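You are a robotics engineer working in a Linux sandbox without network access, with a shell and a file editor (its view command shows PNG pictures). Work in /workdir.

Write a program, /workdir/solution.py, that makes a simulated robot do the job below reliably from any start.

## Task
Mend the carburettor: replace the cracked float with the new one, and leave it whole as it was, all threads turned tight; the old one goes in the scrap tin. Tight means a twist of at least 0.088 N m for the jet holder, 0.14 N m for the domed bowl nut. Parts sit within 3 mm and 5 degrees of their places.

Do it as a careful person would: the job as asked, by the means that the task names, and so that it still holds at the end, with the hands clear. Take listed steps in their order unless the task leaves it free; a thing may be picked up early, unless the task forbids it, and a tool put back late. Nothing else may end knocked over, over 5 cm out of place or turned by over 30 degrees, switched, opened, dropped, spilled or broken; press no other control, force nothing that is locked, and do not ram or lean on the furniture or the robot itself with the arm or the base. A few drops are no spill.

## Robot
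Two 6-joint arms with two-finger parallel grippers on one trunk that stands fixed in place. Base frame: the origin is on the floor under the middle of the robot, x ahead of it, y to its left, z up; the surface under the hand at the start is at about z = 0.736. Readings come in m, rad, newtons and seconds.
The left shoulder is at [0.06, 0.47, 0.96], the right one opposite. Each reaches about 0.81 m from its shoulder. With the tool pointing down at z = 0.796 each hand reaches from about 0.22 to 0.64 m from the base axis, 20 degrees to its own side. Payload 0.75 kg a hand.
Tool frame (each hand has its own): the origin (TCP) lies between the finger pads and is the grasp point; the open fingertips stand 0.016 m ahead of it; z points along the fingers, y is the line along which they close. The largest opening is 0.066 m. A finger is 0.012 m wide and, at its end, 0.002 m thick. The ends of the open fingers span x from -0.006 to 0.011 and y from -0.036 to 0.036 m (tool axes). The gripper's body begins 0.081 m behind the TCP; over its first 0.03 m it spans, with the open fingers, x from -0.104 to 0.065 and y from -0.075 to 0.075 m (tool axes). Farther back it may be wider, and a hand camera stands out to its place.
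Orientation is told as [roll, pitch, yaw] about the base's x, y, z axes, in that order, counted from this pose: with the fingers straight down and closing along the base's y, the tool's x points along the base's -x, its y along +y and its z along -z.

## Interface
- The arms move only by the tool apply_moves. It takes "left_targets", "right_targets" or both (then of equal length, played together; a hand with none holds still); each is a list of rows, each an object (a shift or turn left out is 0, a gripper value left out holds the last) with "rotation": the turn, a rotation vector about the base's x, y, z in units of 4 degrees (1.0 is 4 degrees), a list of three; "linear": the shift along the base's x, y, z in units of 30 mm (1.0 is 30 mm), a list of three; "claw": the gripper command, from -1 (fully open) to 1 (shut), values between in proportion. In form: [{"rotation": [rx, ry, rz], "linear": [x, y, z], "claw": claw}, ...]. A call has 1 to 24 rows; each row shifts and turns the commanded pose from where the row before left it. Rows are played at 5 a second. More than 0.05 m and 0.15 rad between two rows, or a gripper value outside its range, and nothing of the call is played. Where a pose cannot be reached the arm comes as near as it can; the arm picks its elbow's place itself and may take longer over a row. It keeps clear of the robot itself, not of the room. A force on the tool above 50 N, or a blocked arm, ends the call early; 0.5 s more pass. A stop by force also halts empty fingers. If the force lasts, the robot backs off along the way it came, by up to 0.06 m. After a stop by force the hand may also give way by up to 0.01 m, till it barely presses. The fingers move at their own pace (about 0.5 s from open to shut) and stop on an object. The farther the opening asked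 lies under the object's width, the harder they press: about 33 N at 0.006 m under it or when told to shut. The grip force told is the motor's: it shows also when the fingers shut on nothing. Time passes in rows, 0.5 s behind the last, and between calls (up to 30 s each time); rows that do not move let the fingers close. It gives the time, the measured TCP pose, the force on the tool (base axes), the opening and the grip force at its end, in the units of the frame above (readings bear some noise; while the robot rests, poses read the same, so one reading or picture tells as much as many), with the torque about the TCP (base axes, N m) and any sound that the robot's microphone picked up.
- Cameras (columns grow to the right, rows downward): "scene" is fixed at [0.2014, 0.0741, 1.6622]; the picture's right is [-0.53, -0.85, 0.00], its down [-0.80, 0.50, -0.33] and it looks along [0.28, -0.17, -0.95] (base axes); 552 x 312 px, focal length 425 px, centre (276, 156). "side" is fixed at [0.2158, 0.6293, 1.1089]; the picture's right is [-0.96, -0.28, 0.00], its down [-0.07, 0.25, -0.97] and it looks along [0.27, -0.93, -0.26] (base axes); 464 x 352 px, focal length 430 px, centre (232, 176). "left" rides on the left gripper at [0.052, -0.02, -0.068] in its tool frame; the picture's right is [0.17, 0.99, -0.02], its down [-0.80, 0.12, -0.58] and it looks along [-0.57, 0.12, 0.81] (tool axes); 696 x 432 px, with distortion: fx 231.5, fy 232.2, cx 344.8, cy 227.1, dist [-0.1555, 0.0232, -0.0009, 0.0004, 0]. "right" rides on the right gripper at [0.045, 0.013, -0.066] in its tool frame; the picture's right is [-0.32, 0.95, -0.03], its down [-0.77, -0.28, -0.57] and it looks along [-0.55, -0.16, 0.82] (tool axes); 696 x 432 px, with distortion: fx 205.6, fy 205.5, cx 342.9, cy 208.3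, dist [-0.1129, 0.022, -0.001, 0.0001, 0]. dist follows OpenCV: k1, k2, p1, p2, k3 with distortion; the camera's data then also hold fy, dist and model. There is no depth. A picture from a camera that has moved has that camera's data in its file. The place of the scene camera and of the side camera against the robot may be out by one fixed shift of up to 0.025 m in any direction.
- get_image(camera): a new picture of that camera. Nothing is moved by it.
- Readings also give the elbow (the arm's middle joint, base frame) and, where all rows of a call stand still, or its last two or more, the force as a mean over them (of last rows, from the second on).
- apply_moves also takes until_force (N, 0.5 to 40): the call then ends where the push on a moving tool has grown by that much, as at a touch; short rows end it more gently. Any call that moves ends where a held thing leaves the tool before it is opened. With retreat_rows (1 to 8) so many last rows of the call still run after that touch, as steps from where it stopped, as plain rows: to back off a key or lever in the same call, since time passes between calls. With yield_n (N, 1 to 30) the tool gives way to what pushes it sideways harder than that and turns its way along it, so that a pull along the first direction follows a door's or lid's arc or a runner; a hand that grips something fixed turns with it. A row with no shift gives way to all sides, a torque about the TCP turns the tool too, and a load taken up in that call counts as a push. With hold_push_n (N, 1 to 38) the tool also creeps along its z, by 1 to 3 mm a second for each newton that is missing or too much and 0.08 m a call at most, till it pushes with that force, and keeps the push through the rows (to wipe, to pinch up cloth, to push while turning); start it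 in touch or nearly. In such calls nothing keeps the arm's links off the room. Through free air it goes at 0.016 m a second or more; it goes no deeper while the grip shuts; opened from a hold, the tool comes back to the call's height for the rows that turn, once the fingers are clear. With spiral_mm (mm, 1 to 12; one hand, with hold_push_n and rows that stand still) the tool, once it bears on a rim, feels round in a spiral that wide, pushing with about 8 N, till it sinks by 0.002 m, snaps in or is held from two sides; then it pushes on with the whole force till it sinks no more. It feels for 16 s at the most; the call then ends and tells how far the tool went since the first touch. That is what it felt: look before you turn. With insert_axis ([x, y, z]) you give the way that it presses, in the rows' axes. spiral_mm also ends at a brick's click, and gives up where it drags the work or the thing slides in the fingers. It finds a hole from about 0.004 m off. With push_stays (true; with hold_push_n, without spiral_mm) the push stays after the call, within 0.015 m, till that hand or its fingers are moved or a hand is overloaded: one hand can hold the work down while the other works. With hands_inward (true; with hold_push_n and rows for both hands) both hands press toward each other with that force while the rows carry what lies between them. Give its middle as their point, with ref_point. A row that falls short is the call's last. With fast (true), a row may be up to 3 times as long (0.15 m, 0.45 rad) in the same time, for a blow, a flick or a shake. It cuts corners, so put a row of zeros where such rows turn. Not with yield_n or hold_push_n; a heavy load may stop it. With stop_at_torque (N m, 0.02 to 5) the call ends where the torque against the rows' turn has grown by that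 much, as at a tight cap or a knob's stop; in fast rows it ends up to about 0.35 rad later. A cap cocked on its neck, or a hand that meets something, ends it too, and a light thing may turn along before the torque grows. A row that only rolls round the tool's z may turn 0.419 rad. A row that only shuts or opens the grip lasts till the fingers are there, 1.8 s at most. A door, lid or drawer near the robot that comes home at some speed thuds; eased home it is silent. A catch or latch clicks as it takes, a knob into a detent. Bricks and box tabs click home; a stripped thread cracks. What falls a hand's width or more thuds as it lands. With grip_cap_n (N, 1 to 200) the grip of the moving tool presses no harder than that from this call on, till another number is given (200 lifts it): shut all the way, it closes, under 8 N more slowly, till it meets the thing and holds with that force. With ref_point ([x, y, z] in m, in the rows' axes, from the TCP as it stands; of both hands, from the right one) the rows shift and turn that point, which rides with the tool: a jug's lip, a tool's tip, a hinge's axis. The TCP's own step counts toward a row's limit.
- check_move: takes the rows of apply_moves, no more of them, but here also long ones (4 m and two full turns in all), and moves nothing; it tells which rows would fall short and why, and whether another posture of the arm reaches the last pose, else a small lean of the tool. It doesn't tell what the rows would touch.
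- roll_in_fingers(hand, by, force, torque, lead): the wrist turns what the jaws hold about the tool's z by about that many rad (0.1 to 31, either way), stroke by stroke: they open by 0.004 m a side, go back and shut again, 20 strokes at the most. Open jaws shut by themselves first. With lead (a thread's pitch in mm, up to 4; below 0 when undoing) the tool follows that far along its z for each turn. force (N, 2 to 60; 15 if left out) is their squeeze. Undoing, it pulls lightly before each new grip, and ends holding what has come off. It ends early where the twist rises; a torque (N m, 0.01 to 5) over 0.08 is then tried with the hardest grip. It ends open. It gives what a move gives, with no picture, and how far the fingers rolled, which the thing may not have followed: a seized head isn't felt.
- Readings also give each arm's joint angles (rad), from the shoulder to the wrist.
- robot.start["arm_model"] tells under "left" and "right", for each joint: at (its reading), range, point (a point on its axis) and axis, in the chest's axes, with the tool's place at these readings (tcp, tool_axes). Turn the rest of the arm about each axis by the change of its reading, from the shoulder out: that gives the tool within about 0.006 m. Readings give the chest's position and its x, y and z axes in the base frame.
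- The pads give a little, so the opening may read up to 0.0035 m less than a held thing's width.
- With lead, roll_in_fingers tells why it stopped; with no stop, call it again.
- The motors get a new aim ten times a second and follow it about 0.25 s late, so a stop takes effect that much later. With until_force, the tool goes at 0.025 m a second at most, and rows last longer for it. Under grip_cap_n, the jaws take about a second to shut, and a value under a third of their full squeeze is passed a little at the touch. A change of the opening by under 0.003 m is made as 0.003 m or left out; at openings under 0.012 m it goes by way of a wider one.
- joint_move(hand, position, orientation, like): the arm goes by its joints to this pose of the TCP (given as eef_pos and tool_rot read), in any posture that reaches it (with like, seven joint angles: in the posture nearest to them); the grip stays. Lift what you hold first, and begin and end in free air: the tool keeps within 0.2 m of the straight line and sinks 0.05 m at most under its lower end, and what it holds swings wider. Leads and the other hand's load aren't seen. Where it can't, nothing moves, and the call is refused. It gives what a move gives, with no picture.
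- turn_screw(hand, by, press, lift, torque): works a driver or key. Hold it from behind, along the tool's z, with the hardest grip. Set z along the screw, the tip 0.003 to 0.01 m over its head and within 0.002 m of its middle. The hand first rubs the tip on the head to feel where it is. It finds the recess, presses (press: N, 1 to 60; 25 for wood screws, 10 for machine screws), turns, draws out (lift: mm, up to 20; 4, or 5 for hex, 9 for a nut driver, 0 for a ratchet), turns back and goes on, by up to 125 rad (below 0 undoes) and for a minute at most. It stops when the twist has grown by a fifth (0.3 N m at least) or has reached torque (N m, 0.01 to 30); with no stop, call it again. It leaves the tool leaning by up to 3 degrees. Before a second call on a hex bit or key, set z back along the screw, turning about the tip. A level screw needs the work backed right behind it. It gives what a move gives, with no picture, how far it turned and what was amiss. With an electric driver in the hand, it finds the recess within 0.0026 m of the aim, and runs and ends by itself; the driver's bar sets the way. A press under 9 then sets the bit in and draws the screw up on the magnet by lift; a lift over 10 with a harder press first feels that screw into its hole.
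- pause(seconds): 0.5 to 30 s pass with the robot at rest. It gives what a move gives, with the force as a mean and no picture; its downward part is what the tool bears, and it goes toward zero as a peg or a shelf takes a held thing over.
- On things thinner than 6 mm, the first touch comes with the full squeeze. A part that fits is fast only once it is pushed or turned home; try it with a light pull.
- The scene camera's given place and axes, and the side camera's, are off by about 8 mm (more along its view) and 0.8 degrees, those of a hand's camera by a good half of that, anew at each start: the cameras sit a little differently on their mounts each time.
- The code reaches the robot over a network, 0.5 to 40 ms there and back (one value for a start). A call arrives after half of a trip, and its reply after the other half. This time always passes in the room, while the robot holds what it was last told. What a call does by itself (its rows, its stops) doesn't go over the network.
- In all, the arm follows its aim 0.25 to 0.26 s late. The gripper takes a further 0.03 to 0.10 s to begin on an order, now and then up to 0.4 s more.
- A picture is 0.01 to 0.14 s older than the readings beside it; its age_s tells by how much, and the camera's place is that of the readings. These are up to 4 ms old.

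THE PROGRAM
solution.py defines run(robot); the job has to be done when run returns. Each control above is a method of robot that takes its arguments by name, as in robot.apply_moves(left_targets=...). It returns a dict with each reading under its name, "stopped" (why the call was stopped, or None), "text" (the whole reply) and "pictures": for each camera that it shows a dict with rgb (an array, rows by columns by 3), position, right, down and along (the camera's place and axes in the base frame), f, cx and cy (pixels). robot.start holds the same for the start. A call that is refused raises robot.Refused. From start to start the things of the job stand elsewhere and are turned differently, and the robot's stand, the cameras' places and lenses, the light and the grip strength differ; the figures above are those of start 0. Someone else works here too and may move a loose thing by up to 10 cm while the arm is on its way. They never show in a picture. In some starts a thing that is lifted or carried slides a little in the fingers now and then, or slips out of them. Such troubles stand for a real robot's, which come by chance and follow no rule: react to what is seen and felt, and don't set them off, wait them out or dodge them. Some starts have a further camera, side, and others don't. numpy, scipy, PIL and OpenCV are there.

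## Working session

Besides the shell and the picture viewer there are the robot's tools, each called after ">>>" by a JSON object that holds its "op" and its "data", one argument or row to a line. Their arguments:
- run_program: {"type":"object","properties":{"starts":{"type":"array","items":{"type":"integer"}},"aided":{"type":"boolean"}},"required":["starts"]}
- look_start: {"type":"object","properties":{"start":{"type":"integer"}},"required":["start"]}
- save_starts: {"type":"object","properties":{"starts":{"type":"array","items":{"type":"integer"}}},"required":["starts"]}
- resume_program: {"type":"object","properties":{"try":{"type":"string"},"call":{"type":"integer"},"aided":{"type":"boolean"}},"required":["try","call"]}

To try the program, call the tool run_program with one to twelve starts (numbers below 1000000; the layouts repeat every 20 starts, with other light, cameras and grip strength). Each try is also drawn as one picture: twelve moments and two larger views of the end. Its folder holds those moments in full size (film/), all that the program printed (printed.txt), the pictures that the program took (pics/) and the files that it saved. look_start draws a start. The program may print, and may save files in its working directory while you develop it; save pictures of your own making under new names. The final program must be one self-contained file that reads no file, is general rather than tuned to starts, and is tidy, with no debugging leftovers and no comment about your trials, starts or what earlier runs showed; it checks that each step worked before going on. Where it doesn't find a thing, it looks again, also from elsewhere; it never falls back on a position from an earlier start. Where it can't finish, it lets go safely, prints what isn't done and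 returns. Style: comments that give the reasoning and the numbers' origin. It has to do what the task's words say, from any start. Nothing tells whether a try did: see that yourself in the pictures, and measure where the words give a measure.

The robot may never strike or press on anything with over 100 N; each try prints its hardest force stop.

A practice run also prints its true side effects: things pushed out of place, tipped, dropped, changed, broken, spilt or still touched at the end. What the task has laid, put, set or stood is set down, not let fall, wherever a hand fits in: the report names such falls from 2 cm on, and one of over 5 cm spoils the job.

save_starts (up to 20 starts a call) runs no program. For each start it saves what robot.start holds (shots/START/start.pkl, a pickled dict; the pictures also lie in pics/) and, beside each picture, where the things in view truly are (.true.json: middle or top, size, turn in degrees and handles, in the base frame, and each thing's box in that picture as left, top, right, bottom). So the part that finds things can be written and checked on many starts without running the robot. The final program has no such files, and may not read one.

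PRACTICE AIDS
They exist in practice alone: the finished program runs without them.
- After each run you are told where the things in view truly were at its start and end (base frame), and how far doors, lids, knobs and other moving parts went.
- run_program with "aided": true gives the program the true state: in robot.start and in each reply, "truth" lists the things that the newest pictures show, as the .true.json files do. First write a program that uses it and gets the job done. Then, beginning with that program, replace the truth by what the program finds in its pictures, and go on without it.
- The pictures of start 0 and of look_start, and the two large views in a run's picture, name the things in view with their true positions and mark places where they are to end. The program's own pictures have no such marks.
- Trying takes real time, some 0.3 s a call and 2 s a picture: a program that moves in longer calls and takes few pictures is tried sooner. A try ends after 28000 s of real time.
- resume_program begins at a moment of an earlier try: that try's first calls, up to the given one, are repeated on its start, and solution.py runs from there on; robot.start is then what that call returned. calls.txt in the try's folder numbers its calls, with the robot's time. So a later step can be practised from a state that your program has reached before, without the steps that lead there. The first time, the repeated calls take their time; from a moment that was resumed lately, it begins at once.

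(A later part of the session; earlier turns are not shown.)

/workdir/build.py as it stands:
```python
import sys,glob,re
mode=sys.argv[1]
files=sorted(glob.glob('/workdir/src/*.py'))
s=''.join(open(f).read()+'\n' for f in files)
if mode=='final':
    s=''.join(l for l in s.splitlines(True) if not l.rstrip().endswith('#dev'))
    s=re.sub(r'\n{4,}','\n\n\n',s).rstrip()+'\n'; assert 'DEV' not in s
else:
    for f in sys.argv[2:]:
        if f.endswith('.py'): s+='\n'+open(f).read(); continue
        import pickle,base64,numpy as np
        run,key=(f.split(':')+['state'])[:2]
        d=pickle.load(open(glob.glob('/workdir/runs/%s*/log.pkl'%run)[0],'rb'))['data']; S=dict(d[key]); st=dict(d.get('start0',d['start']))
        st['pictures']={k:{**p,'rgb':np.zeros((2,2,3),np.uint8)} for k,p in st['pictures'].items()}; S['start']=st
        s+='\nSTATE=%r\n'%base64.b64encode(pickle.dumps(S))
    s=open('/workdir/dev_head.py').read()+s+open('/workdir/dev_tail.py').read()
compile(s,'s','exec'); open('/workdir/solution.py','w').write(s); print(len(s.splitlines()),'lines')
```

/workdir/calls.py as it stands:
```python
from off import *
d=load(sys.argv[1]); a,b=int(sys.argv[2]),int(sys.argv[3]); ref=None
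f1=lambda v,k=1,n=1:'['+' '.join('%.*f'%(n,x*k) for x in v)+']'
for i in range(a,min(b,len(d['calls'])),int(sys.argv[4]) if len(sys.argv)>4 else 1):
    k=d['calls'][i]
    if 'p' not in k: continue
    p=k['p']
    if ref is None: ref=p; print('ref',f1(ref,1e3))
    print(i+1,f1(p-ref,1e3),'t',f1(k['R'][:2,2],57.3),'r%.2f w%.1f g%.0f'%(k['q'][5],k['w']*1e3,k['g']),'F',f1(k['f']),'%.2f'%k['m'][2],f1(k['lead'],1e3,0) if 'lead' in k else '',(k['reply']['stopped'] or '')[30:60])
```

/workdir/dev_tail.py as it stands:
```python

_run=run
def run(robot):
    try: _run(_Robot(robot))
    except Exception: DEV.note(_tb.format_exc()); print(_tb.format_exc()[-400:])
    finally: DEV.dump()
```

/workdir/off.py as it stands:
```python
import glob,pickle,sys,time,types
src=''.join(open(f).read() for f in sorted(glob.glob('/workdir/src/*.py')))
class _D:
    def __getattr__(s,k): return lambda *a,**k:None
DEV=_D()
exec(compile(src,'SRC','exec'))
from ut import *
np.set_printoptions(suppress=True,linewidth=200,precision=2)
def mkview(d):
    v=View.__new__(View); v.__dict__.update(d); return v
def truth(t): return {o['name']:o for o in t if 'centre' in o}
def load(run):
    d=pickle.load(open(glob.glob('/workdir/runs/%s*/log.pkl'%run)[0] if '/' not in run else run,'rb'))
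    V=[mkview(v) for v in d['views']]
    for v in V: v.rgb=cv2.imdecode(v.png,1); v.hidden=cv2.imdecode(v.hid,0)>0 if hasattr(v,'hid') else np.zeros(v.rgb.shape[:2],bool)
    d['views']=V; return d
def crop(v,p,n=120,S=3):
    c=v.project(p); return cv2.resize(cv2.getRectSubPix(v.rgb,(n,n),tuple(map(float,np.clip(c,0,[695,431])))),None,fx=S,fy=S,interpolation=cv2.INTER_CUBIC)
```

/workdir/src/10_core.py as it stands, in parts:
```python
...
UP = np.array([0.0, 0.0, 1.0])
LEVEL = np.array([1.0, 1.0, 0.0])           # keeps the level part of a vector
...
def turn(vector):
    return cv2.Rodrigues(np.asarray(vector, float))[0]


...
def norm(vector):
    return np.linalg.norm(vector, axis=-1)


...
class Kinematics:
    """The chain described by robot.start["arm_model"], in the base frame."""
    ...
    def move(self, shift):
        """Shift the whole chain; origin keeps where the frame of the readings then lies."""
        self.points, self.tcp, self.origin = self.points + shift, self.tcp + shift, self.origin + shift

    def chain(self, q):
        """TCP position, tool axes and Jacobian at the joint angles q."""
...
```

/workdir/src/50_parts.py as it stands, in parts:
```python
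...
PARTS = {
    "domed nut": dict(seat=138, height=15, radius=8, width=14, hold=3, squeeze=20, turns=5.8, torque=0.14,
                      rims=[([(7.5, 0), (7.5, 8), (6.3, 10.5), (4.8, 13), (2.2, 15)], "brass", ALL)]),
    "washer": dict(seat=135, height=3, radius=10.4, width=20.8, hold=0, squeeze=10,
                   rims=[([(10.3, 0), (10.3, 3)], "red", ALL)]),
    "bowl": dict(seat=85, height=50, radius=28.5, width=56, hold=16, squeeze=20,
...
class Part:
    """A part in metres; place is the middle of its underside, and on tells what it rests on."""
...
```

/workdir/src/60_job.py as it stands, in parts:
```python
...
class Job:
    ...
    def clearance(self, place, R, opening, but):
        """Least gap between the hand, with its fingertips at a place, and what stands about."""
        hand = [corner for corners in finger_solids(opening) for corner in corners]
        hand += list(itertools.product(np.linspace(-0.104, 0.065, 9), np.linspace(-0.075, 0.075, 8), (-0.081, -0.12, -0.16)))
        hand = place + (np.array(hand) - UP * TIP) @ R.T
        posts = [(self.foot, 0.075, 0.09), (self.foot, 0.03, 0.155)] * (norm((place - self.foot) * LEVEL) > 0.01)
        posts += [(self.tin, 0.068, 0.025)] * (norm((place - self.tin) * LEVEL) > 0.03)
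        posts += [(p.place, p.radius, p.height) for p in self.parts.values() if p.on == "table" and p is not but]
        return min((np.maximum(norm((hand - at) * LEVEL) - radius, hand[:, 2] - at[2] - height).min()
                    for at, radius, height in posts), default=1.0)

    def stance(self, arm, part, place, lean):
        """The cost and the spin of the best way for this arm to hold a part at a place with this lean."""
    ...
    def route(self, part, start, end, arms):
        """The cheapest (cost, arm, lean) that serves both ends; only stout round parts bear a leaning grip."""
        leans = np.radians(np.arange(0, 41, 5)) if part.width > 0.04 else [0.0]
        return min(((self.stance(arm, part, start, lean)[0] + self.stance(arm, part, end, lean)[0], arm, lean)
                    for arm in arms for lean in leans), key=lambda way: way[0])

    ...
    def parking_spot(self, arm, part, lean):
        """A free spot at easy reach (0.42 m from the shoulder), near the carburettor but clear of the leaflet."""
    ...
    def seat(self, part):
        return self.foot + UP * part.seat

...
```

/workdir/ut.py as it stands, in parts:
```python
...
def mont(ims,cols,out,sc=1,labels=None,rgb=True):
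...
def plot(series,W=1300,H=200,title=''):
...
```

```bash
cd /workdir && python3 - <<'E'
p='src/60_job.py'; s=open(p).read()
s=s.replace('''        posts = [(self.foot, 0.075, 0.09), (self.foot, 0.03, 0.155)] * (norm((place - self.foot) * LEVEL) > 0.01)
        posts += [(self.tin, 0.068, 0.025)] * (norm((place - self.tin) * LEVEL) > 0.03)
''','''        posts = [(self.foot, 0.075, 0.09), (self.foot, 0.03, 0.155), (self.tin, 0.068, 0.025)]
        posts = [post for post in posts if norm((place - post[0]) * LEVEL) > 0.03]
''')
open(p,'w').write(s)
E
head -9 runs/018*/notes.txt
cat > t_plan.py <<'E'
from off import *
def mkjob(run,cp):
    d=load(run); S=d['data'][cp]; st=d['data'].get('start0',d['data']['start'])
    job=Job(types.SimpleNamespace(start=st)); job.__dict__.update(S['job']); job.parts={}
    for k,x in S['parts'].items():
        p=job.parts[k]=Part(k,job.mm,**PARTS[k]); p.__dict__.update({a:y for a,y in x.items() if a in('place','on','spin')})
    for a,(x,o) in zip(job.arms,S['arms']): a.__dict__.update(x); a.kin.move(o)
    job.main,job.working=job.arms[S['main']],job.arms[S['working']]; return job,d
if __name__=='__main__':
  for r in sys.argv[1:]:
    job,d=mkjob(r,'cp0'); print(job.foot,job.main.side)
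    for n in ["domed nut", "washer", "bowl", "jet holder", "baffle"]:
        t=time.time(); p=job.parts[n]; c,a,l=job.route(p,job.seat(p),job.seat(p),[job.main]); p.place=job.parking_spot(a,p,l); p.on='table'; print(n,c,l,p.place,job.stance(a,p,p.place,l),time.time()-t)
    for n,e in (('cracked float',job.tin),('new float',job.parts['new float'].place)):
        t=time.time(); p=job.parts[n]; c,a,l=job.route(p,job.seat(p),e,job.arms); print(n,c,a.side,l,job.stance(a,p,e,l),time.time()-t)
E
python3 t_plan.py 018_start35 018_start8 && python3 build.py dev
```

```text
==> runs/018_start35/notes.txt <==
   0 == survey
  29 right carb 0.746 [ 372.   -160.    875.07] 0.7441 [  4.46   2.37   6.45 -40.54  -1.08 -10.8 ]
  56 left carb 0.5496 [ 370.   -152.    878.86] 0.7479 [ 1.68 -2.53 -5.71 13.33 40.45 59.59]
  72 main right foot [ 371.82 -160.5   744.07] scale 0.9637 share 0.9307
  72 tin 0.9055 [399.82 -28.5  744.07] 1.309
  72 float 0.9983 0.4497 [ 344.   -298.5   751.78]
  90 touch [0.2 0.3 0.1] w0.0 F10 
 102 CP 0
 102 Traceback (most recent call last):

==> runs/018_start8/notes.txt <==
   0 == survey
  29 right carb 0.654 [374.     6.   879.28] 0.7483 [  5.1    4.02   0.51 -56.55  18.82  53.14]
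  56 left carb 0.7459 [380.    16.   881.43] 0.7504 [ -1.42   1.41  -5.11  27.61 -21.64  46.79]
  73 main left foot [380.32  15.07 750.43] scale 0.9809 share 0.9804
  73 tin 0.8138 [446.32 179.07 750.43] 0.8901
  73 float 0.9909 0.3988 [ 404.   -218.93  758.28]
 100 touch [1.7 -1.1 -0.1] w0.0 F12 
 110 CP 0
 110 Traceback (most recent call last):
[ 0.37 -0.16  0.74] right
domed nut 0.0 0.0 [ 0.26 -0.01  0.74] (0.0, 0) 0.0368654727935791
washer 0.0 0.0 [ 0.43 -0.67  0.74] (0.0, 0) 0.038584232330322266
bowl 0.0 0.0 [ 0.47 -0.56  0.74] (np.float64(0.0), 0) 0.1045374870300293
jet holder 0.0 0.0 [ 0.37 -0.68  0.74] (0.0, 0) 0.037906646728515625
baffle 0.0 0.0 [0.29 0.05 0.74] (np.float64(0.17906155491236664), 0) 0.047164201736450195
cracked float 0.06870855017580155 right 0.0 (np.float64(0.06870855017580155), 0) 0.4423179626464844
new float 0.2 right 0.0 (np.float64(0.2), -2) 0.6163206100463867
[0.38 0.02 0.75] left
domed nut 0.0 0.0 [0.44 0.29 0.75] (0.06, -0.6) 0.0398862361907959
washer 0.0 0.0 [0.33 0.2  0.75] (0.06, 0.6) 0.04127097129821777
bowl 0.027436823088247575 0.0 [0.44 0.41 0.75] (np.float64(0.0), 0) 0.1047053337097168
jet holder 0.0 0.0 [0.27 0.17 0.75] (np.float64(0.09983668706377125), 0) 0.041432857513427734
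baffle 0.0 0.0 [0.36 0.26 0.75] (0.0, 0) 0.041893720626831055
cracked float 0.0 left 0.0 (np.float64(0.0), 0) 0.4228332042694092
new float 0.17453292519943295 right 0.08726646259971647 (np.float64(0.08726646259971647), 0) 0.4219801425933838
1324 lines
```

>>> {"op": "run_program", "data": {
  "starts": [35,8],
  "aided": true
}}

```text
start 35: the program ran to its end; ended at 2615 s after 2284 calls; force stops 0; side effects: the hand isn't clear of carb nut; picture: runs/019_start35/film.png
truly, at the start (base frame, m): carburettor body middle [0.371, -0.155, 0.813], turned -82.0 degrees; float middle [0.346, -0.294, 0.759], turned 3.0 degrees; float bowl middle [0.371, -0.155, 0.849], turned -82.0 degrees; red fibre washer middle [0.371, -0.155, 0.874], turned -82.0 degrees; domed bowl nut middle [0.371, -0.155, 0.883], turned -82.0 degrees; scrap tin top [0.4, -0.022, 0.747], turned -106.0 degrees; scrap tin middle [0.4, -0.022, 0.755], turned -106.0 degrees; carburettor parts board middle [0.371, -0.391, 0.751], turned -94.0 degrees
truly, at the end (base frame, m): carburettor body middle [0.372, -0.156, 0.813], turned -84.0 degrees; float middle [0.371, -0.156, 0.836], turned 128.0 degrees; float bowl middle [0.371, -0.156, 0.849], turned -84.0 degrees; red fibre washer middle [0.371, -0.157, 0.874], turned -71.0 degrees; domed bowl nut middle [0.263, -0.093, 0.75], turned 36.0 degrees; cracked float middle [0.399, -0.023, 0.755], turned -74.0 degrees; scrap tin top [0.4, -0.022, 0.747], turned -106.0 degrees; scrap tin middle [0.4, -0.022, 0.755], turned -106.0 degrees; carburettor parts board middle [0.371, -0.391, 0.751], turned -94.0 degrees; carburettor leaflet middle [0.708, -0.121, 0.876], turned -95.0 degrees
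    step(name)
    ~~~~^^^^^^
  File "solution.py", line 1299, in refit
    self.pick_up(arm, part, lean)
    ~~~~~~~~~~~~^^^^^^^^^^^^^^^^^
  File "solution.py", line 1079, in pick_up
    self.grasp(arm, part, R)
    ~~~~~~~~~~^^^^^^^^^^^^^^
  File "solution.py", line 1036, in grasp
    raise Trouble("the %s could not be gripped" % part.name)
<run_path>.Trouble: the domed nut could not be gripped

start 8: the program ran to its end; ended at 1218 s after 949 calls; force stops 0; side effects: none; picture: runs/019_start8/film.png
truly, at the start (base frame, m): carburettor body middle [0.371, 0.011, 0.818], turned -85.0 degrees; float middle [0.402, -0.224, 0.763], turned -49.0 degrees; float bowl middle [0.371, 0.011, 0.855], turned -85.0 degrees; red fibre washer middle [0.371, 0.011, 0.881], turned -85.0 degrees; domed bowl nut middle [0.371, 0.011, 0.89], turned -85.0 degrees; scrap tin top [0.44, 0.175, 0.751], turned -39.0 degrees; carburettor parts board middle [0.447, -0.18, 0.755], turned -75.0 degrees; scrap tin middle [0.44, 0.175, 0.759], turned -39.0 degrees; carburettor leaflet middle [0.723, 0.058, 0.88], turned -74.0 degrees
truly, at the end (base frame, m): carburettor body middle [0.372, 0.012, 0.818], turned -83.0 degrees; float middle [0.402, -0.224, 0.763], turned -49.0 degrees; baffle plate middle [0.351, 0.25, 0.752], turned -60.0 degrees; float bowl middle [0.434, 0.406, 0.771], turned -40.0 degrees; red fibre washer middle [0.321, 0.197, 0.748], turned -35.0 degrees; jet holder middle [0.261, 0.167, 0.751], turned -86.0 degrees; domed bowl nut middle [0.429, 0.287, 0.754], turned -31.0 degrees; cracked float middle [0.372, 0.012, 0.842], turned -83.0 degrees; scrap tin top [0.44, 0.175, 0.751], turned -39.0 degrees; scrap tin middle [0.44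, 0.175, 0.759], turned -39.0 degrees; carburettor leaflet middle [0.723, 0.058, 0.88], turned -74.0 degrees; carburettor parts board middle [0.447, -0.18, 0.755], turned -75.0 degrees
ile "solution.py", line 944, in travel
    arm.glide(place, R, pace=0.012)
    ~~~~~~~~~^^^^^^^^^^^^^^^^^^^^^^
  File "solution.py", line 308, in glide
    return self.play(steps, **options)
           ~~~~~~~~~^^^^^^^^^^^^^^^^^^
  File "solution.py", line 278, in play
    raise Slipped("the %s slipped out of the fingers" % self.load.name)
<run_path>.Slipped: the baffle slipped out of the fingers
```

```bash
cd /workdir; grep -v "^  File\|^    [a-z~]" runs/019_start35/notes.txt | cut -c1-190 | sed 's/ttor body//'
```

```text
   0 == survey
  29 right carb 0.7444 [ 372.   -162.    876.72] 0.7457 [  3.7    1.52   3.65 -40.7    3.57 -10.62]
  56 left carb 0.5451 [ 370.   -152.    877.82] 0.7468 [ 1.42 -0.58 -6.28 13.89 39.61 58.82]
  69 main right foot [ 372.17 -160.75  745.72] scale 0.9603 share 0.8922
  69 tin 0.9089 [400.17 -30.75 745.72] 1.309
  69 float 0.997 0.4691 [ 344.   -298.75  753.4 ]
  90 touch [-0.1 0.4 0.1] w0.0 F9 
 104 CP 0
 104 == take domed nut
 140 flats [14.7 14.4 13.2] 0.1428
 149 regrip [-0.1 -0.5 -1.5] w12.3 F0 
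 154 undone 0.8299 [-0.5 0.3 1.9] w12.3 F8 
 163 regrip [-0.5 -0.9 0.0] w12.9 F-0 
 169 undone 1.662 [-0.6 0.2 4.2] w12.6 F9 
 173 regrip [-0.1 -0.8 -0.5] w12.6 F2 
 175 undone 2.493 [-0.4 -0.0 4.7] w12.6 F10 
 179 regrip [-0.1 -0.1 -0.7] w12.6 F-0 
 191 undone 3.326 [0.1 0.0 4.5] w12.6 F10 
 205 regrip [0.5 0.6 -0.5] w12.6 F1 
 212 undone 4.156 [0.9 0.0 5.9] w12.6 F5 
 219 regrip [0.3 -0.2 -0.9] w12.6 F1 
 223 undone 4.988 [0.2 -0.2 6.5] w12.6 F6 
 230 regrip [0.1 -0.6 -0.4] w12.6 F2 
 232 undone 5.819 [0.1 0.1 7.9] w12.6 F6 
 236 regrip [0.7 -0.2 0.3] w12.6 F5 
 239 undone 6.65 [-0.1 0.2 9.0] w12.6 F2 
 240      T  [371, -155, 813] y-82 t0  bowl nut [371, -155, 888] y158 t1
 252 drawn True [0.1 0.2 1.7] w12.6 F-2 
 253      T  [371, -155, 813] y-82 t0  bowl nut [371, -155, 900] y158 t0
 253 == set domed nut
 258      T  [371, -155, 813] y-82 t0  bowl nut [260, -6, 769] y37 t1
 282 down [-0.1 0.4 1.6] w12.6 F9 
 285 released [0.1 -0.3 2.5] w27.6 F1 
 309      T  [371, -155, 813] y-82 t0  bowl nut [256, -9, 750] y37 t0
 309 CP 1
 321 body [ 0.08  0.02 -1.13] 1 1
 321 == take washer
 356 pre-grip [-0.5 0.0 -3.5] w29.7 F4 
 357 gripped [-1.5 -2.1 -2.5] w18.9 F0 
 358      T  [371, -155, 813] y-82 t0 re washer [371, -156, 874] y-81 t0
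 374 drawn True [-0.4 0.1 -0.4] w18.3 F-2 
 375      T  [371, -155, 813] y-82 t0 re washer [371, -155, 892] y-77 t1
 375 == set washer
 381      T  [371, -155, 813] y-82 t0 re washer [434, -664, 766] y-150 t1
 400 down [0.3 -0.0 0.2] w18.3 F10 
 403 released [-3.1 1.7 -2.5] w34.5 F-0 
 415      T  [371, -155, 813] y-82 t0 re washer [431, -665, 744] y-150 t0
 415 CP 2
 431 body [ 0.02 -0.09 -1.32] 0.9988 1
 431 == take bowl
 475 pre-grip [-0.5 -0.4 -0.6] w66.0 F0 
 476 gripped [-0.3 0.1 -0.5] w53.4 F2 
 477      T  [371, -155, 813] y-82 t0 loat bowl [371, -155, 849] y-81 t0
 521 drawn True [0.2 0.5 0.2] w53.4 F-3 
 522      T  [371, -155, 813] y-82 t0 loat bowl [371, -155, 916] y-81 t0
 522 == set bowl
 529      T  [371, -155, 813] y-82 t0 loat bowl [473, -554, 788] y-138 t0
 548 down [0.8 -0.1 -3.3] w53.4 F11 
 551 released [0.6 0.9 14.8] w66.0 F1 
 584      T  [371, -155, 813] y-82 t0 loat bowl [470, -555, 767] y-138 t0
 584 CP 3
 598 body [-0.43  0.07  2.51] 0.8486 0.9753
 598 == take jet holder
 641 flats [18.  17.7 15.9] 0.1525
 648 regrip [0.0 -0.4 -0.4] w15.3 F1 
 651 undone 0.8319 [0.1 0.2 3.2] w15.3 F10 
 661 regrip [0.2 -0.0 0.2] w15.6 F0 
 669 undone 1.664 [0.1 0.2 4.5] w15.6 F2 
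 673 regrip [0.8 0.9 0.2] w15.3 F1 
 676 undone 2.497 [1.2 0.3 5.2] w15.6 F9 
 683 regrip [0.2 -0.4 -0.2] w15.6 F7 
 688 undone 3.328 [-0.2 0.1 5.7] w15.6 F8 
 694 regrip [0.2 -0.5 0.3] w15.3 F4 
 696 undone 4.16 [-0.1 0.2 7.2] w15.3 F2 
 700 regrip [0.1 -0.6 -0.2] w15.6 F1 
 703 undone 4.991 [-0.3 0.2 6.6] w15.6 F6 
 704      T  [371, -155, 813] y-82 t0 et holder [372, -155, 863] y-84 t0
 723 drawn True [-0.0 0.1 -0.3] w15.6 F-3 
 724      T  [371, -155, 813] y-82 t0 et holder [372, -155, 894] y-84 t0
 724 == set jet holder
 730      T  [371, -155, 813] y-82 t0 et holder [250, -77, 765] y155 t1
 748 down [-0.1 -0.6 2.2] w15.6 F11 
 751 released [0.0 0.3 2.5] w30.6 F0 
 766      T  [371, -155, 813] y-82 t0 et holder [248, -78, 747] y155 t0
 766 CP 4
 781 body [0.14 0.09 2.36] 0.8727 0.9877
 781 == take baffle
 821 pre-grip [-0.8 -0.1 -0.7] w28.8 F-0 
 822 gripped [0.1 0.9 -0.7] w15.0 F2 
 823      T  [371, -155, 813] y-82 t0 fle plate [371, -154, 851] y-81 t0
 847 drawn True [-0.5 0.2 -0.4] w15.0 F-3 
 848      T  [371, -155, 813] y-82 t0 fle plate [371, -154, 895] y-81 t0
 848 == set baffle
 853      T  [371, -155, 813] y-82 t0 fle plate [297, 45, 765] y-61 t0
 872 down [1.4 1.5 1.0] w15.0 F11 
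 875 released [0.5 0.5 2.9] w28.8 F2 
 895      T  [371, -155, 813] y-82 t0 fle plate [297, 42, 748] y-56 t0
 895 CP 5
 908 body [-0.01  0.04  2.2 ] 0.8524 0.9938
 908 route right 0
 911 align [0.36 0.65 0.  ] 0.9215 1
 911 == take cracked float
 961 pre-grip [0.7 0.1 -0.6] w57.6 F1 
 962 gripped [0.8 0.3 -1.2] w42.6 F3 
 963      T  [371, -155, 813] y-82 t0 float [346, -294, 759] y3 t0 ked float [372, -155, 836] y-82 t0
 993 drawn True [-0.0 0.0 -0.0] w42.6 F-3 
 994      T  [371, -155, 813] y-82 t0 float [346, -294, 759] y3 t0 ked float [371, -154, 899] y-82 t0
 999 tin 0.7469 [2. 4. 0.]
 999 == set cracked float
1003      T  [371, -155, 813] y-82 t0 float [346, -294, 759] y3 t0 ked float [399, -21, 788] y-74 t0
1031 down [0.4 1.1 0.7] w42.6 F8 
1035 released [0.3 0.3 6.3] w53.7 F1 
1056      T  [371, -155, 813] y-82 t0 float [346, -294, 759] y3 t0 ked float [399, -23, 755] y-74 t0
1056 CP 6
1070 body [-0.08  0.05  2.32] 0.9283 1
1070 route right 0
1070 == pick new float
1075 seen [1.8  0.99 0.  ] 0.9087 0.7708
1099 pre-grip [0.2 -0.0 -0.1] w56.7 F0 
1100 gripped [0.2 -0.0 -0.1] w42.6 F1 
1101      T  [371, -155, 813] y-82 t0 float [347, -294, 759] y3 t0
1111      T  [371, -155, 813] y-82 t0 float [347, -295, 768] y3 t0
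1111 == put new float
1116      T  [371, -155, 813] y-82 t0 float [372, -154, 904] y131 t1
1156 contact [-0.1 -0.0 1.0] w42.6 F6 
1157      T  [371, -155, 813] y-82 t0 float [371, -155, 837] y130 t2
1163 released [0.0 0.0 7.6] w57.6 F0 
1185 CP 7
1195 body [-0.05 -0.15  1.83] 0.9405 0.9444
1195 route right 0
1195 == pick baffle
1200 seen [-0.12  1.43 -0.  ] 1 1
1249 pre-grip [-0.0 -1.8 -1.2] w29.7 F-1 
1250 gripped [-1.4 -2.1 -1.6] w14.4 F4 
1251      T  [371, -155, 813] y-82 t0 fle plate [297, 43, 748] y-53 t0
1268      T  [371, -155, 813] y-82 t0 fle plate [296, 38, 759] y-52 t0
1268 == put baffle
1274      T  [371, -155, 813] y-82 t0 fle plate [369, -155, 905] y-72 t1
1308 contact [0.4 0.4 -1.2] w14.4 F9 
1309      T  [371, -155, 813] y-82 t0 fle plate [371, -155, 851] y-71 t1
1313 released [-3.3 -3.4 2.5] w29.4 F3 
1338 CP 8
1352 body [-0.04 -0.03  2.13] 0.9069 0.9506
1352 route right 0
1352 == pick jet holder
1357 seen [-0.37 -0.17 -0.  ] 0.9883 0.8646
1400 pre-grip [0.0 -1.6 -0.7] w30.3 F0 
1401 gripped [0.5 -2.0 -0.7] w15.6 F-0 
1402      T  [371, -155, 813] y-82 t0 et holder [249, -78, 747] y155 t0
1413      T  [371, -155, 813] y-82 t0 et holder [250, -80, 757] y155 t0
1413 == put jet holder
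1418      T  [371, -155, 813] y-82 t0 et holder [370, -156, 902] y135 t0
1443 contact [0.0 0.2 -0.7] w15.6 F12 
1444      T  [371, -155, 813] y-82 t0 et holder [371, -155, 863] y136 t0
1458 done up 0.4583 0.09 [0.4 1.2 5.6] w15.6 F4 
1459      T  [371, -155, 813] y-82 t0 et holder [371, -155, 863] y-28 t0
1475 regrip [-0.5 -0.0 -0.7] w17.1 F-0 
1497 done up 1.25 0.05 [0.0 0.2 5.0] w15.6 F0 
1498      T  [371, -155, 813] y-82 t0 et holder [371, -155, 862] y31 t0
1512 regrip [2.0 -0.7 -0.4] w15.6 F-1 
1533 done up 2.042 0.07 [1.5 0.6 5.5] w15.6 F0 
1534      T  [372, -156, 813] y-83 t0 et holder [372, -156, 861] y91 t0
1553 regrip [0.7 -0.7 -0.1] w17.1 F1 
1574 done up 2.833 0.07 [0.5 -1.1 4.6] w15.6 F-0 
1575      T  [372, -156, 813] y-83 t0 et holder [372, -156, 861] y151 t0
1585 regrip [-0.9 -0.5 -0.5] w17.1 F0 
1610 snug? [0.15 0.21 0.18] 0.01
1618 regrip [0.1 -1.0 -0.1] w15.3 F0 
1623 twists [0.25 0.23 0.26]
1623 tight [0.3 -0.9 3.1] w15.3 F9 
1627 released [-0.8 -0.9 0.2] w30.3 F-1 
1644 tight after 3.625
1644 CP 9
1657 body [ 0.46 -1.32  1.91] 0.9265 0.9568
1657 route right 0
1657 == pick bowl
1664 seen [-1.22  1.27  0.  ] 0.9826 1
1701 pre-grip [-0.1 -0.5 0.3] w66.0 F0 
1702 gripped [0.2 -1.0 0.3] w53.4 F0 
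1703      T  [372, -156, 813] y-84 t0 loat bowl [469, -555, 767] y-138 t0
1715      T  [372, -156, 813] y-84 t0 loat bowl [469, -555, 778] y-138 t0
1715 == put bowl
1720      T  [372, -156, 813] y-84 t0 loat bowl [373, -155, 923] y-81 t1
1765 contact [0.2 -0.1 -0.1] w53.4 F10 
1766      T  [372, -156, 813] y-84 t0 loat bowl [373, -156, 849] y-81 t0
1770 released [-0.2 -0.2 15.7] w66.0 F1 
1803 CP 10
1817 body [ 0.65 -0.07 -1.75] 1 1
1817 route right 0
1817 == pick washer
1824 seen [-1.8   1.61 -0.  ] 1 1
1853 pre-grip [-0.0 -0.5 -2.8] w27.3 F5 
1854 gripped [-1.0 0.1 -2.6] w18.6 F-1 
1855      T  [372, -156, 813] y-84 t0 re washer [431, -664, 744] y-150 t0
1864      T  [372, -156, 813] y-84 t0 re washer [431, -664, 754] y-150 t0
1864 == put washer
1870      T  [372, -156, 813] y-84 t0 re washer [373, -156, 898] y-77 t1
1891 contact [0.4 0.9 -0.8] w18.3 F8 
1892      T  [372, -156, 813] y-84 t0 re washer [372, -156, 874] y-68 t0
1895 released [0.2 -1.9 -2.6] w33.9 F5 
1914 CP 11
1927 body [-0.22 -0.17 -0.98] 1 1
1927 route right 0
1927 == pick domed nut
1932 seen [  6.67 -84.09  -0.  ] 1 0.9583
1938 seen [-1.65  1.73 -0.  ] 1 0.7708
1985 pre-grip [-0.6 -6.3 0.1] w27.3 F-3 
2073 pre-grip [1.6 -5.5 -0.4] w27.3 F-1 
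2166 pre-grip [-0.7 -6.2 -0.5] w27.3 F0 
2260 pre-grip [1.5 -6.6 -0.2] w27.3 F-1 
2284 Traceback (most recent call last):
         ~~~~^^^^^^^^^^^^^^^
<run_path>.Trouble: the domed nut could not be gripped
```

```bash
cd /workdir && python3 calls.py 019_start35 1938 1990 3; tail -32 runs/019_start8/notes.txt | cut -c1-150 | head -22; python3 calls.py 019_start8 936 950 1; ls -la --time-style=full-iso runs/019_start35 runs/019_start8 runs/018_start8| grep "notes\|film.png"; nproc
```

```text
ref [265.3 -95.6 776.6]
1939 [0.0 0.0 0.0] t [-0.1 0.2] r-1.01 w27.3 g0 F [-1.1 -1.4 0.8] -0.03 [-1 9 11] 
1942 [-0.8 1.0 0.5] t [-0.1 0.3] r-1.00 w27.3 g0 F [0.4 0.9 0.6] -0.05 [-3 7 8] 
1945 [-1.9 1.2 -0.8] t [0.2 0.2] r-0.99 w27.3 g0 F [1.0 1.2 1.0] -0.02 [-3 6 6] 
1948 [-2.2 0.8 -6.6] t [0.3 0.2] r-0.99 w27.3 g0 F [-0.2 1.3 2.4] 0.01 [-3 6 6] 
1951 [-2.5 0.7 -13.1] t [0.2 0.1] r-0.99 w27.3 g0 F [0.7 1.1 1.9] -0.05 [-2 6 6] 
1954 [-2.1 0.8 -19.5] t [-0.0 0.3] r-0.99 w27.3 g0 F [1.1 0.1 2.0] -0.03 [-2 6 6] 
1957 [-2.1 -0.6 -25.2] t [0.2 0.1] r-0.99 w27.3 g0 F [0.2 0.3 2.3] -0.04 [-2 7 6] 
1960 [-2.7 -1.5 -28.3] t [-0.1 -0.1] r-1.00 w27.3 g0 F [-1.8 -3.3 1.4] -0.01 [-1 8 9] 
1963 [-2.2 -3.6 -28.2] t [-0.3 -0.5] r-1.00 w27.3 g0 F [-1.5 -2.0 -0.7] 0.01 [-0 10 12] 
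1966 [-1.8 -4.0 -28.4] t [-0.2 -0.6] r-1.00 w27.3 g0 F [1.9 4.1 -1.8] 0.00 [-0 10 15] 
1969 [-1.8 -4.0 -28.4] t [-0.1 -0.5] r-1.00 w27.3 g0 F [1.1 2.7 -1.4] 0.02 [-1 10 18] 
1972 [-3.6 -5.4 -26.9] t [-0.4 -0.5] r-1.00 w27.3 g0 F [3.2 3.8 -3.1] -0.01 [2 11 20] 
1975 [-3.1 -5.4 -26.1] t [-0.4 -0.3] r-1.00 w27.3 g0 F [0.7 3.7 -2.1] -0.03 [2 11 20] 
1978 [-1.9 -6.0 -26.8] t [0.2 -0.2] r-1.00 w27.3 g0 F [2.5 4.0 -2.4] 0.02 [0 11 21] 
1981 [-2.5 -5.4 -26.1] t [-0.0 0.1] r-1.00 w27.3 g0 F [1.8 3.0 -2.8] 0.04 [0 11 20] 
1984 [-2.5 -5.4 -26.1] t [-0.0 0.1] r-1.00 w27.3 g0 F [1.8 2.8 -2.2] 0.00 [1 11 20] 
1987 [-3.4 -6.6 -25.9] t [-0.2 -0.3] r-1.00 w27.3 g0 F [-1.1 -0.3 -2.0] 0.04 [2 12 20] 
1990 [-2.9 -6.0 -23.1] t [-0.2 -0.1] r-1.01 w27.3 g0 F [1.4 3.6 -3.1] -0.03 [1 11 21] 
 913 gripped [0.2 0.2 1.9] w14.6 F0 
 914      T ttor body [372, 12, 818] y-83 t0 fle plate [372, 12, 857] y-80 t0
 944 drawn True [0.1 -0.3 3.4] w14.6 F-2 
 945      T ttor body [372, 12, 818] y-83 t0 fle plate [372, 12, 906] y-80 t1
 945 == set baffle
 949 STOP stopped in row 15 (left hand): the held thing left the tool; the commanded pose is now the measured one
 949 Traceback (most recent call last):
  File "solution.py", line 1322, in run
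    try: _run(_Robot(robot))
         ~~~~^^^^^^^^^^^^^^^
  File "solution.py", line 1314, in run
    step(name)
    ~~~~^^^^^^
  File "solution.py", line 1261, in remove
    self.park(arm, part, lean)
    ~~~~~~~~~^^^^^^^^^^^^^^^^^
  File "solution.py", line 1061, in park
    self.set_down(arm, part, spot, arm.attitude(spot, part.spin, lean))
    ~~~~~~~~~~~~~^^^^^^^^^^^^^^^^^^^^^^^^^^^^^^^^^^^^^^^^^^^^^^^^^^^^^^
  File "solution.py", line 1049, in set_down
    self.travel(arm, place + UP * (0.035 if on == "tin" else 0.02), R)
    ~~~~~~~~~~~^^^^^^^^^^^^^^^^^^^^^^^^^^^^^^^^^^^^^^^^^^^^^^^^^^^^^^^
ref [380.5 17.3 890.9]
937 [0.0 0.0 0.0] t [-0.2 0.1] r-0.00 w14.6 g19 F [-1.3 2.1 -3.1] 0.01 [2 -1 33] 
938 [0.1 -0.1 1.8] t [-0.2 0.1] r0.00 w14.6 g19 F [-1.3 1.6 -3.8] 0.00 [2 -1 32] 
939 [1.0 -0.7 4.7] t [-0.0 -0.1] r0.00 w14.6 g20 F [-2.5 2.2 -3.1] -0.03 [2 -1 31] 
940 [0.8 -0.1 5.4] t [-0.2 0.1] r0.00 w14.6 g19 F [0.6 0.1 -2.5] -0.03 [2 -1 33] 
941 [0.9 -0.6 8.6] t [-0.1 0.0] r-0.00 w14.6 g19 F [-1.0 0.7 -2.1] 0.01 [2 -1 33] 
942 [0.8 -0.4 8.9] t [-0.1 0.0] r-0.00 w14.6 g20 F [-1.2 1.8 -3.0] -0.04 [2 -1 34] 
943 [0.7 -0.4 9.3] t [-0.2 0.1] r-0.00 w14.6 g19 F [-1.1 0.5 -3.9] 0.00 [3 -1 35] 
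944 [1.3 -1.0 13.8] t [0.3 -0.5] r-0.00 w14.6 g19 F [-1.7 1.4 -2.2] 0.00 [2 -1 31] 
946 [0.5 0.4 37.3] t [0.1 -0.2] r-0.00 w14.6 g20 F [-2.4 2.2 -3.1] 0.00 [2 -1 29] 
947 [-18.0 241.4 47.0] t [0.9 -0.4] r0.00 w14.6 g20 F [4.7 -2.8 0.5] 0.00 [-0 2 13] 
948 [-18.5 242.5 43.6] t [0.9 -0.4] r0.00 w14.6 g19 F [4.1 -3.7 0.8] 0.00 [-1 1 13] 
949 [-21.3 242.1 -117.3] t [0.1 -0.3] r0.00 w0.0 g15 F [0.2 0.2 1.6] 0.00 [1 0 1]  the held thing left the tool;
-rw-r--r--  1 agent agent  1350704 1970-01-01 00:00:00.000000000 +0000 film.png
-rw-r--r--  1 agent agent     1688 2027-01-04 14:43:32.940058848 +0000 notes.txt
-rw-r--r--  1 agent agent  1386971 1970-01-01 00:00:00.000000000 +0000 film.png
-rw-r--r--  1 agent agent    10213 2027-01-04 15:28:47.834786491 +0000 notes.txt
-rw-r--r--  1 agent agent  1397295 1970-01-01 00:00:00.000000000 +0000 film.png
-rw-r--r--  1 agent agent     5559 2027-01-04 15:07:44.516481136 +0000 notes.txt
2
```

```bash
cd /workdir && cat > moved.py <<'E'
from off import *
for r in sys.argv[1:]:
  for f in sorted(glob.glob('runs/%s*/log.pkl'%r)):
    d=pickle.load(open(f,'rb')); last={}; p=None
    for i,c in enumerate(d['calls']):
        if 'p' in c: p=c['p']
        for n,o in truth(c['reply'].get('truth',[])).items():
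            x=np.array(o['centre']); key=c['tag'].split()[-1]
            if n in last and norm(x-last[n][0])>.008 and not any(k in n.replace('bowl nut','nut').replace('float bowl','bowl') for k in (key,last[n][2].split()[-1])): print(f[5:20],n,last[n][1:],'->',i,c['tag'],last[n][0]*1e3,x*1e3,'hand',p*1e3)
            last[n]=(x,i,c['tag'])
E
python3 moved.py 019; cat > /tmp/t.py <<'E'
import sys; sys.path.insert(0,'/workdir')
from off import *
P=[]
for r in ('019_start35','019_start8'):
    d=load(r); K={s:Kinematics(d['data']['start'],s) for s in('left','right')}
    C=[c for c in d['calls'] if 'lag' in c]
    L=np.array([K[c['side']].chain(c['q'])[2][:3]@(c['lag']*[1,0,1,1,1,1])@turn(UP*c['q'][0]) for c in C])*1e3
    P.append(plot([L[:,0],L[:,1]],title='lead')); P.append(plot([[c['p'][2]*1e3 for c in C]],H=100))
    last=None
    for i,c in enumerate(d['calls']):
        o=truth(c['reply'].get('truth',[])).get('domed bowl nut')
        if o and c['name']=='get_image' and i>300 and r.endswith('35'): print(i,o['centre'][1],end='; ')
mont(P,1,'/tmp/a.png')
E
python3 /tmp/t.py
```

```text
308 -0.009; 313 -0.009; 317 -0.009; 320 -0.009; 357 -0.009; 374 -0.009; 380 -0.009; 414 -0.009; 420 -0.009; 427 -0.009; 430 -0.009; 476 -0.009; 521 -0.009; 528 -0.009; 583 -0.009; 588 -0.009; 592 -0.009; 597 -0.009; 703 -0.009; 723 -0.009; 729 -0.009; 765 -0.009; 770 -0.009; 777 -0.009; 780 -0.009; 822 -0.009; 847 -0.009; 852 -0.009; 894 -0.009; 900 -0.009; 904 -0.009; 907 -0.009; 910 -0.009; 962 -0.009; 993 -0.009; 998 -0.009; 1002 -0.009; 1055 -0.009; 1060 -0.009; 1064 -0.009; 1069 -0.009; 1074 -0.009; 1100 -0.009; 1110 -0.009; 1115 -0.009; 1156 -0.009; 1187 -0.009; 1191 -0.009; 1194 -0.009; 1199 -0.009; 1250 -0.009; 1267 -0.009; 1273 -0.009; 1308 -0.009; 1340 -0.009; 1347 -0.009; 1351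 -0.009; 1356 -0.009; 1401 -0.009; 1412 -0.009; 1417 -0.009; 1443 -0.009; 1458 -0.009; 1497 -0.009; 1533 -0.009; 1574 -0.009; 1646 -0.009; 1650 -0.009; 1656 -0.009; 1663 -0.009; 1702 -0.009; 1714 -0.009; 1719 -0.009; 1765 -0.009; 1807 -0.009; 1813 -0.009; 1816 -0.009; 1823 -0.009; 1854 -0.009; 1863 -0.009; 1869 -0.009; 1891 -0.009; 1918 -0.009; 1923 -0.009; 1926 -0.009; 1931 -0.093; 1937 -0.093; 
```

View /tmp/a.png

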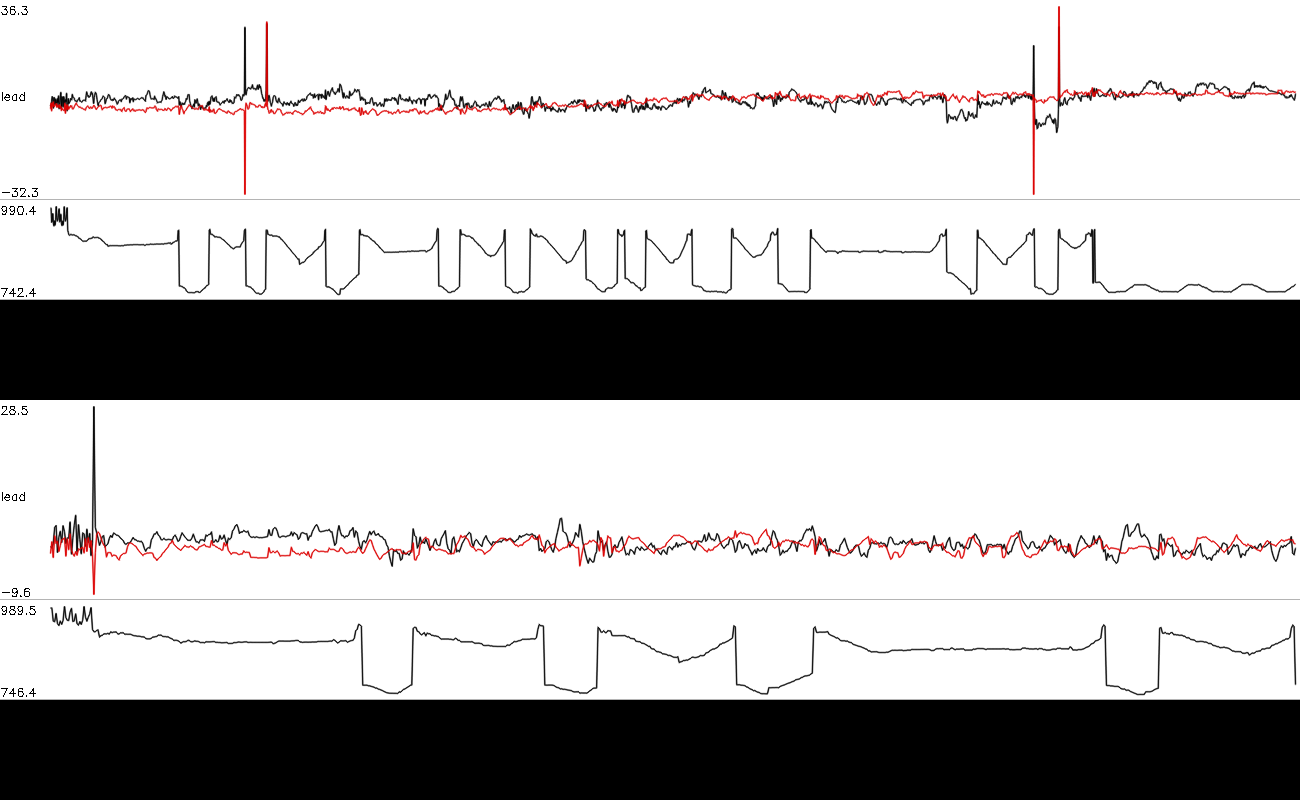

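```bash
cd /workdir && cat > /tmp/t.py <<'E'
import sys; sys.path.insert(0,'/workdir')
from off import *
d=load('019_start35'); C=[c for c in d['calls'] if 'lag' in c and c['side']=='right']
for t,g in itertools.groupby(C,key=lambda c:c['tag']):
    g=list(g); print('%-20s'%t,len(g),np.median([c['lag'] for c in g],0)*1e3,np.median([c['lead'] for c in g],0)*1e3)
print(d['calls'][500]['reply']['text'][:600])
E
python3 /tmp/t.py; sed -n 500,501p runs/019_start35/calls.txt | cut -c1-400
```

```text
survey               60 [-1.32 -6.11 -6.96  1.26 -1.82 -1.11] [2.09 1.74 5.25]
take domed nut       147 [ -1.72 -10.91  -8.09  -2.46  -0.07  -2.21] [3.14 1.43 6.93]
set domed nut        63 [ -3.95 -14.14  -0.51   5.91  -4.42 -12.7 ] [3.14 2.92 7.34]
take washer          52 [ -6.61  -7.39  -3.73   5.16  -3.88 -12.41] [ 3.2  -0.07  4.87]
set washer           51 [ -2.38  -1.13 -14.01   4.25   0.06 -11.6 ] [ 5.35 -2.81  5.01]
take bowl            89 [ -7.44 -18.53  -7.45   5.74   0.   -13.26] [ 4.64  0.94 11.48]
set bowl             71 [ -4.72 -18.52 -13.93   5.89   4.6  -13.32] [ 6.5  -2.68 11.29]
take jet holder      124 [ -4.85 -11.11  -5.88  -0.14  -0.92 -13.45] [3.68 0.63 6.34]
set jet holder       52 [ -5.42 -13.75  -3.43   6.3   -0.58 -32.15] [3.59 2.53 6.25]
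take baffle          65 [ -5.02 -15.36  -2.63   5.4    0.76 -30.11] [1.9  0.31 6.65]
set baffle           57 [ -4.03 -23.09   5.68   4.48  -4.65 -27.22] [ 2.75  1.56 11.05]
take cracked float   85 [ -1.58 -13.41   0.56   4.57   0.41 -25.14] [0.56 0.96 6.86]
set cracked float    66 [ -1.03 -16.38   2.15   4.76  -1.11 -25.67] [1.34 2.03 8.48]
pick new float       38 [  4.65 -11.06   5.44  -1.3   -9.91 -16.73] [2.06 2.66 3.4 ]
put new float        79 [  2.52  -9.88   1.57   6.36  -1.98 -22.17] [-0.84  2.07  4.13]
pick baffle          70 [  3.12 -10.01 -16.22   8.06   5.03 -24.07] [-0.8   6.41  8.67]
put baffle           79 [  4.08  -5.5   -5.21   8.27   0.11 -22.98] [-0.81  3.5   3.77]
pick jet holder      58 [  4.88  -9.25  -9.27  10.5    3.92 -26.03] [-0.59  6.42  6.76]
put jet holder       235 [  9.76 -24.35  -6.24  -3.72   1.59  -8.4 ] [-0.49  4.95 11.65]
pick bowl            55 [  1.92 -17.81   9.07  11.23   0.81 -23.2 ] [0.08 2.47 5.01]
put bowl             97 [  6.12 -11.55 -10.16   9.47   9.18 -14.36] [-0.89  5.42  7.66]
pick washer          44 [  0.63 -25.28  14.54  13.23   0.26 -27.2 ] [1.55 2.34 8.29]
put washer           58 [  6.6  -11.14 -16.21   9.35  12.5  -14.15] [-0.84  5.63  9.59]
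pick domed nut       355 [  9.95 -10.13 -25.09   1.86  26.13  -8.51] [-0.22  9.3  10.52]
clock: 683.8
left_eef_pos: [0.3009, 0.4981, 0.9988]
left_tool_rot: [0.003, 0.018, 0.12]
left_contact_force: [3.4, 0.5, 0.2]
left_moment: [0.04, -0.12, 0.01]
left_gripper_width: 0.066
left_grip_force: 0.1
left_joint angles: [-0.115, -0.351, 0.0, 2.135, -0.003, 1.375, 0.007]
left_elbow: [0.013, 0.4651, 1.262]
right_eef_pos: [0.3675, -0.1561, 0.8879]
right_tool_rot: [0.035, -0.002, 0.749]
right_contact_force: [0.3, -0.6, -4.1]
right_moment: [0.11, -0.1, 0.04]
right_gripper_width: 0.0534
right_grip_force: 19.1
right_joint angles: [0.78, 0.384, 0.0, 1.628, 0.038, 1.127, 0.014]
right_elbow: [0.179, 
500 682.9 s apply_moves
501 683.8 s apply_moves
```

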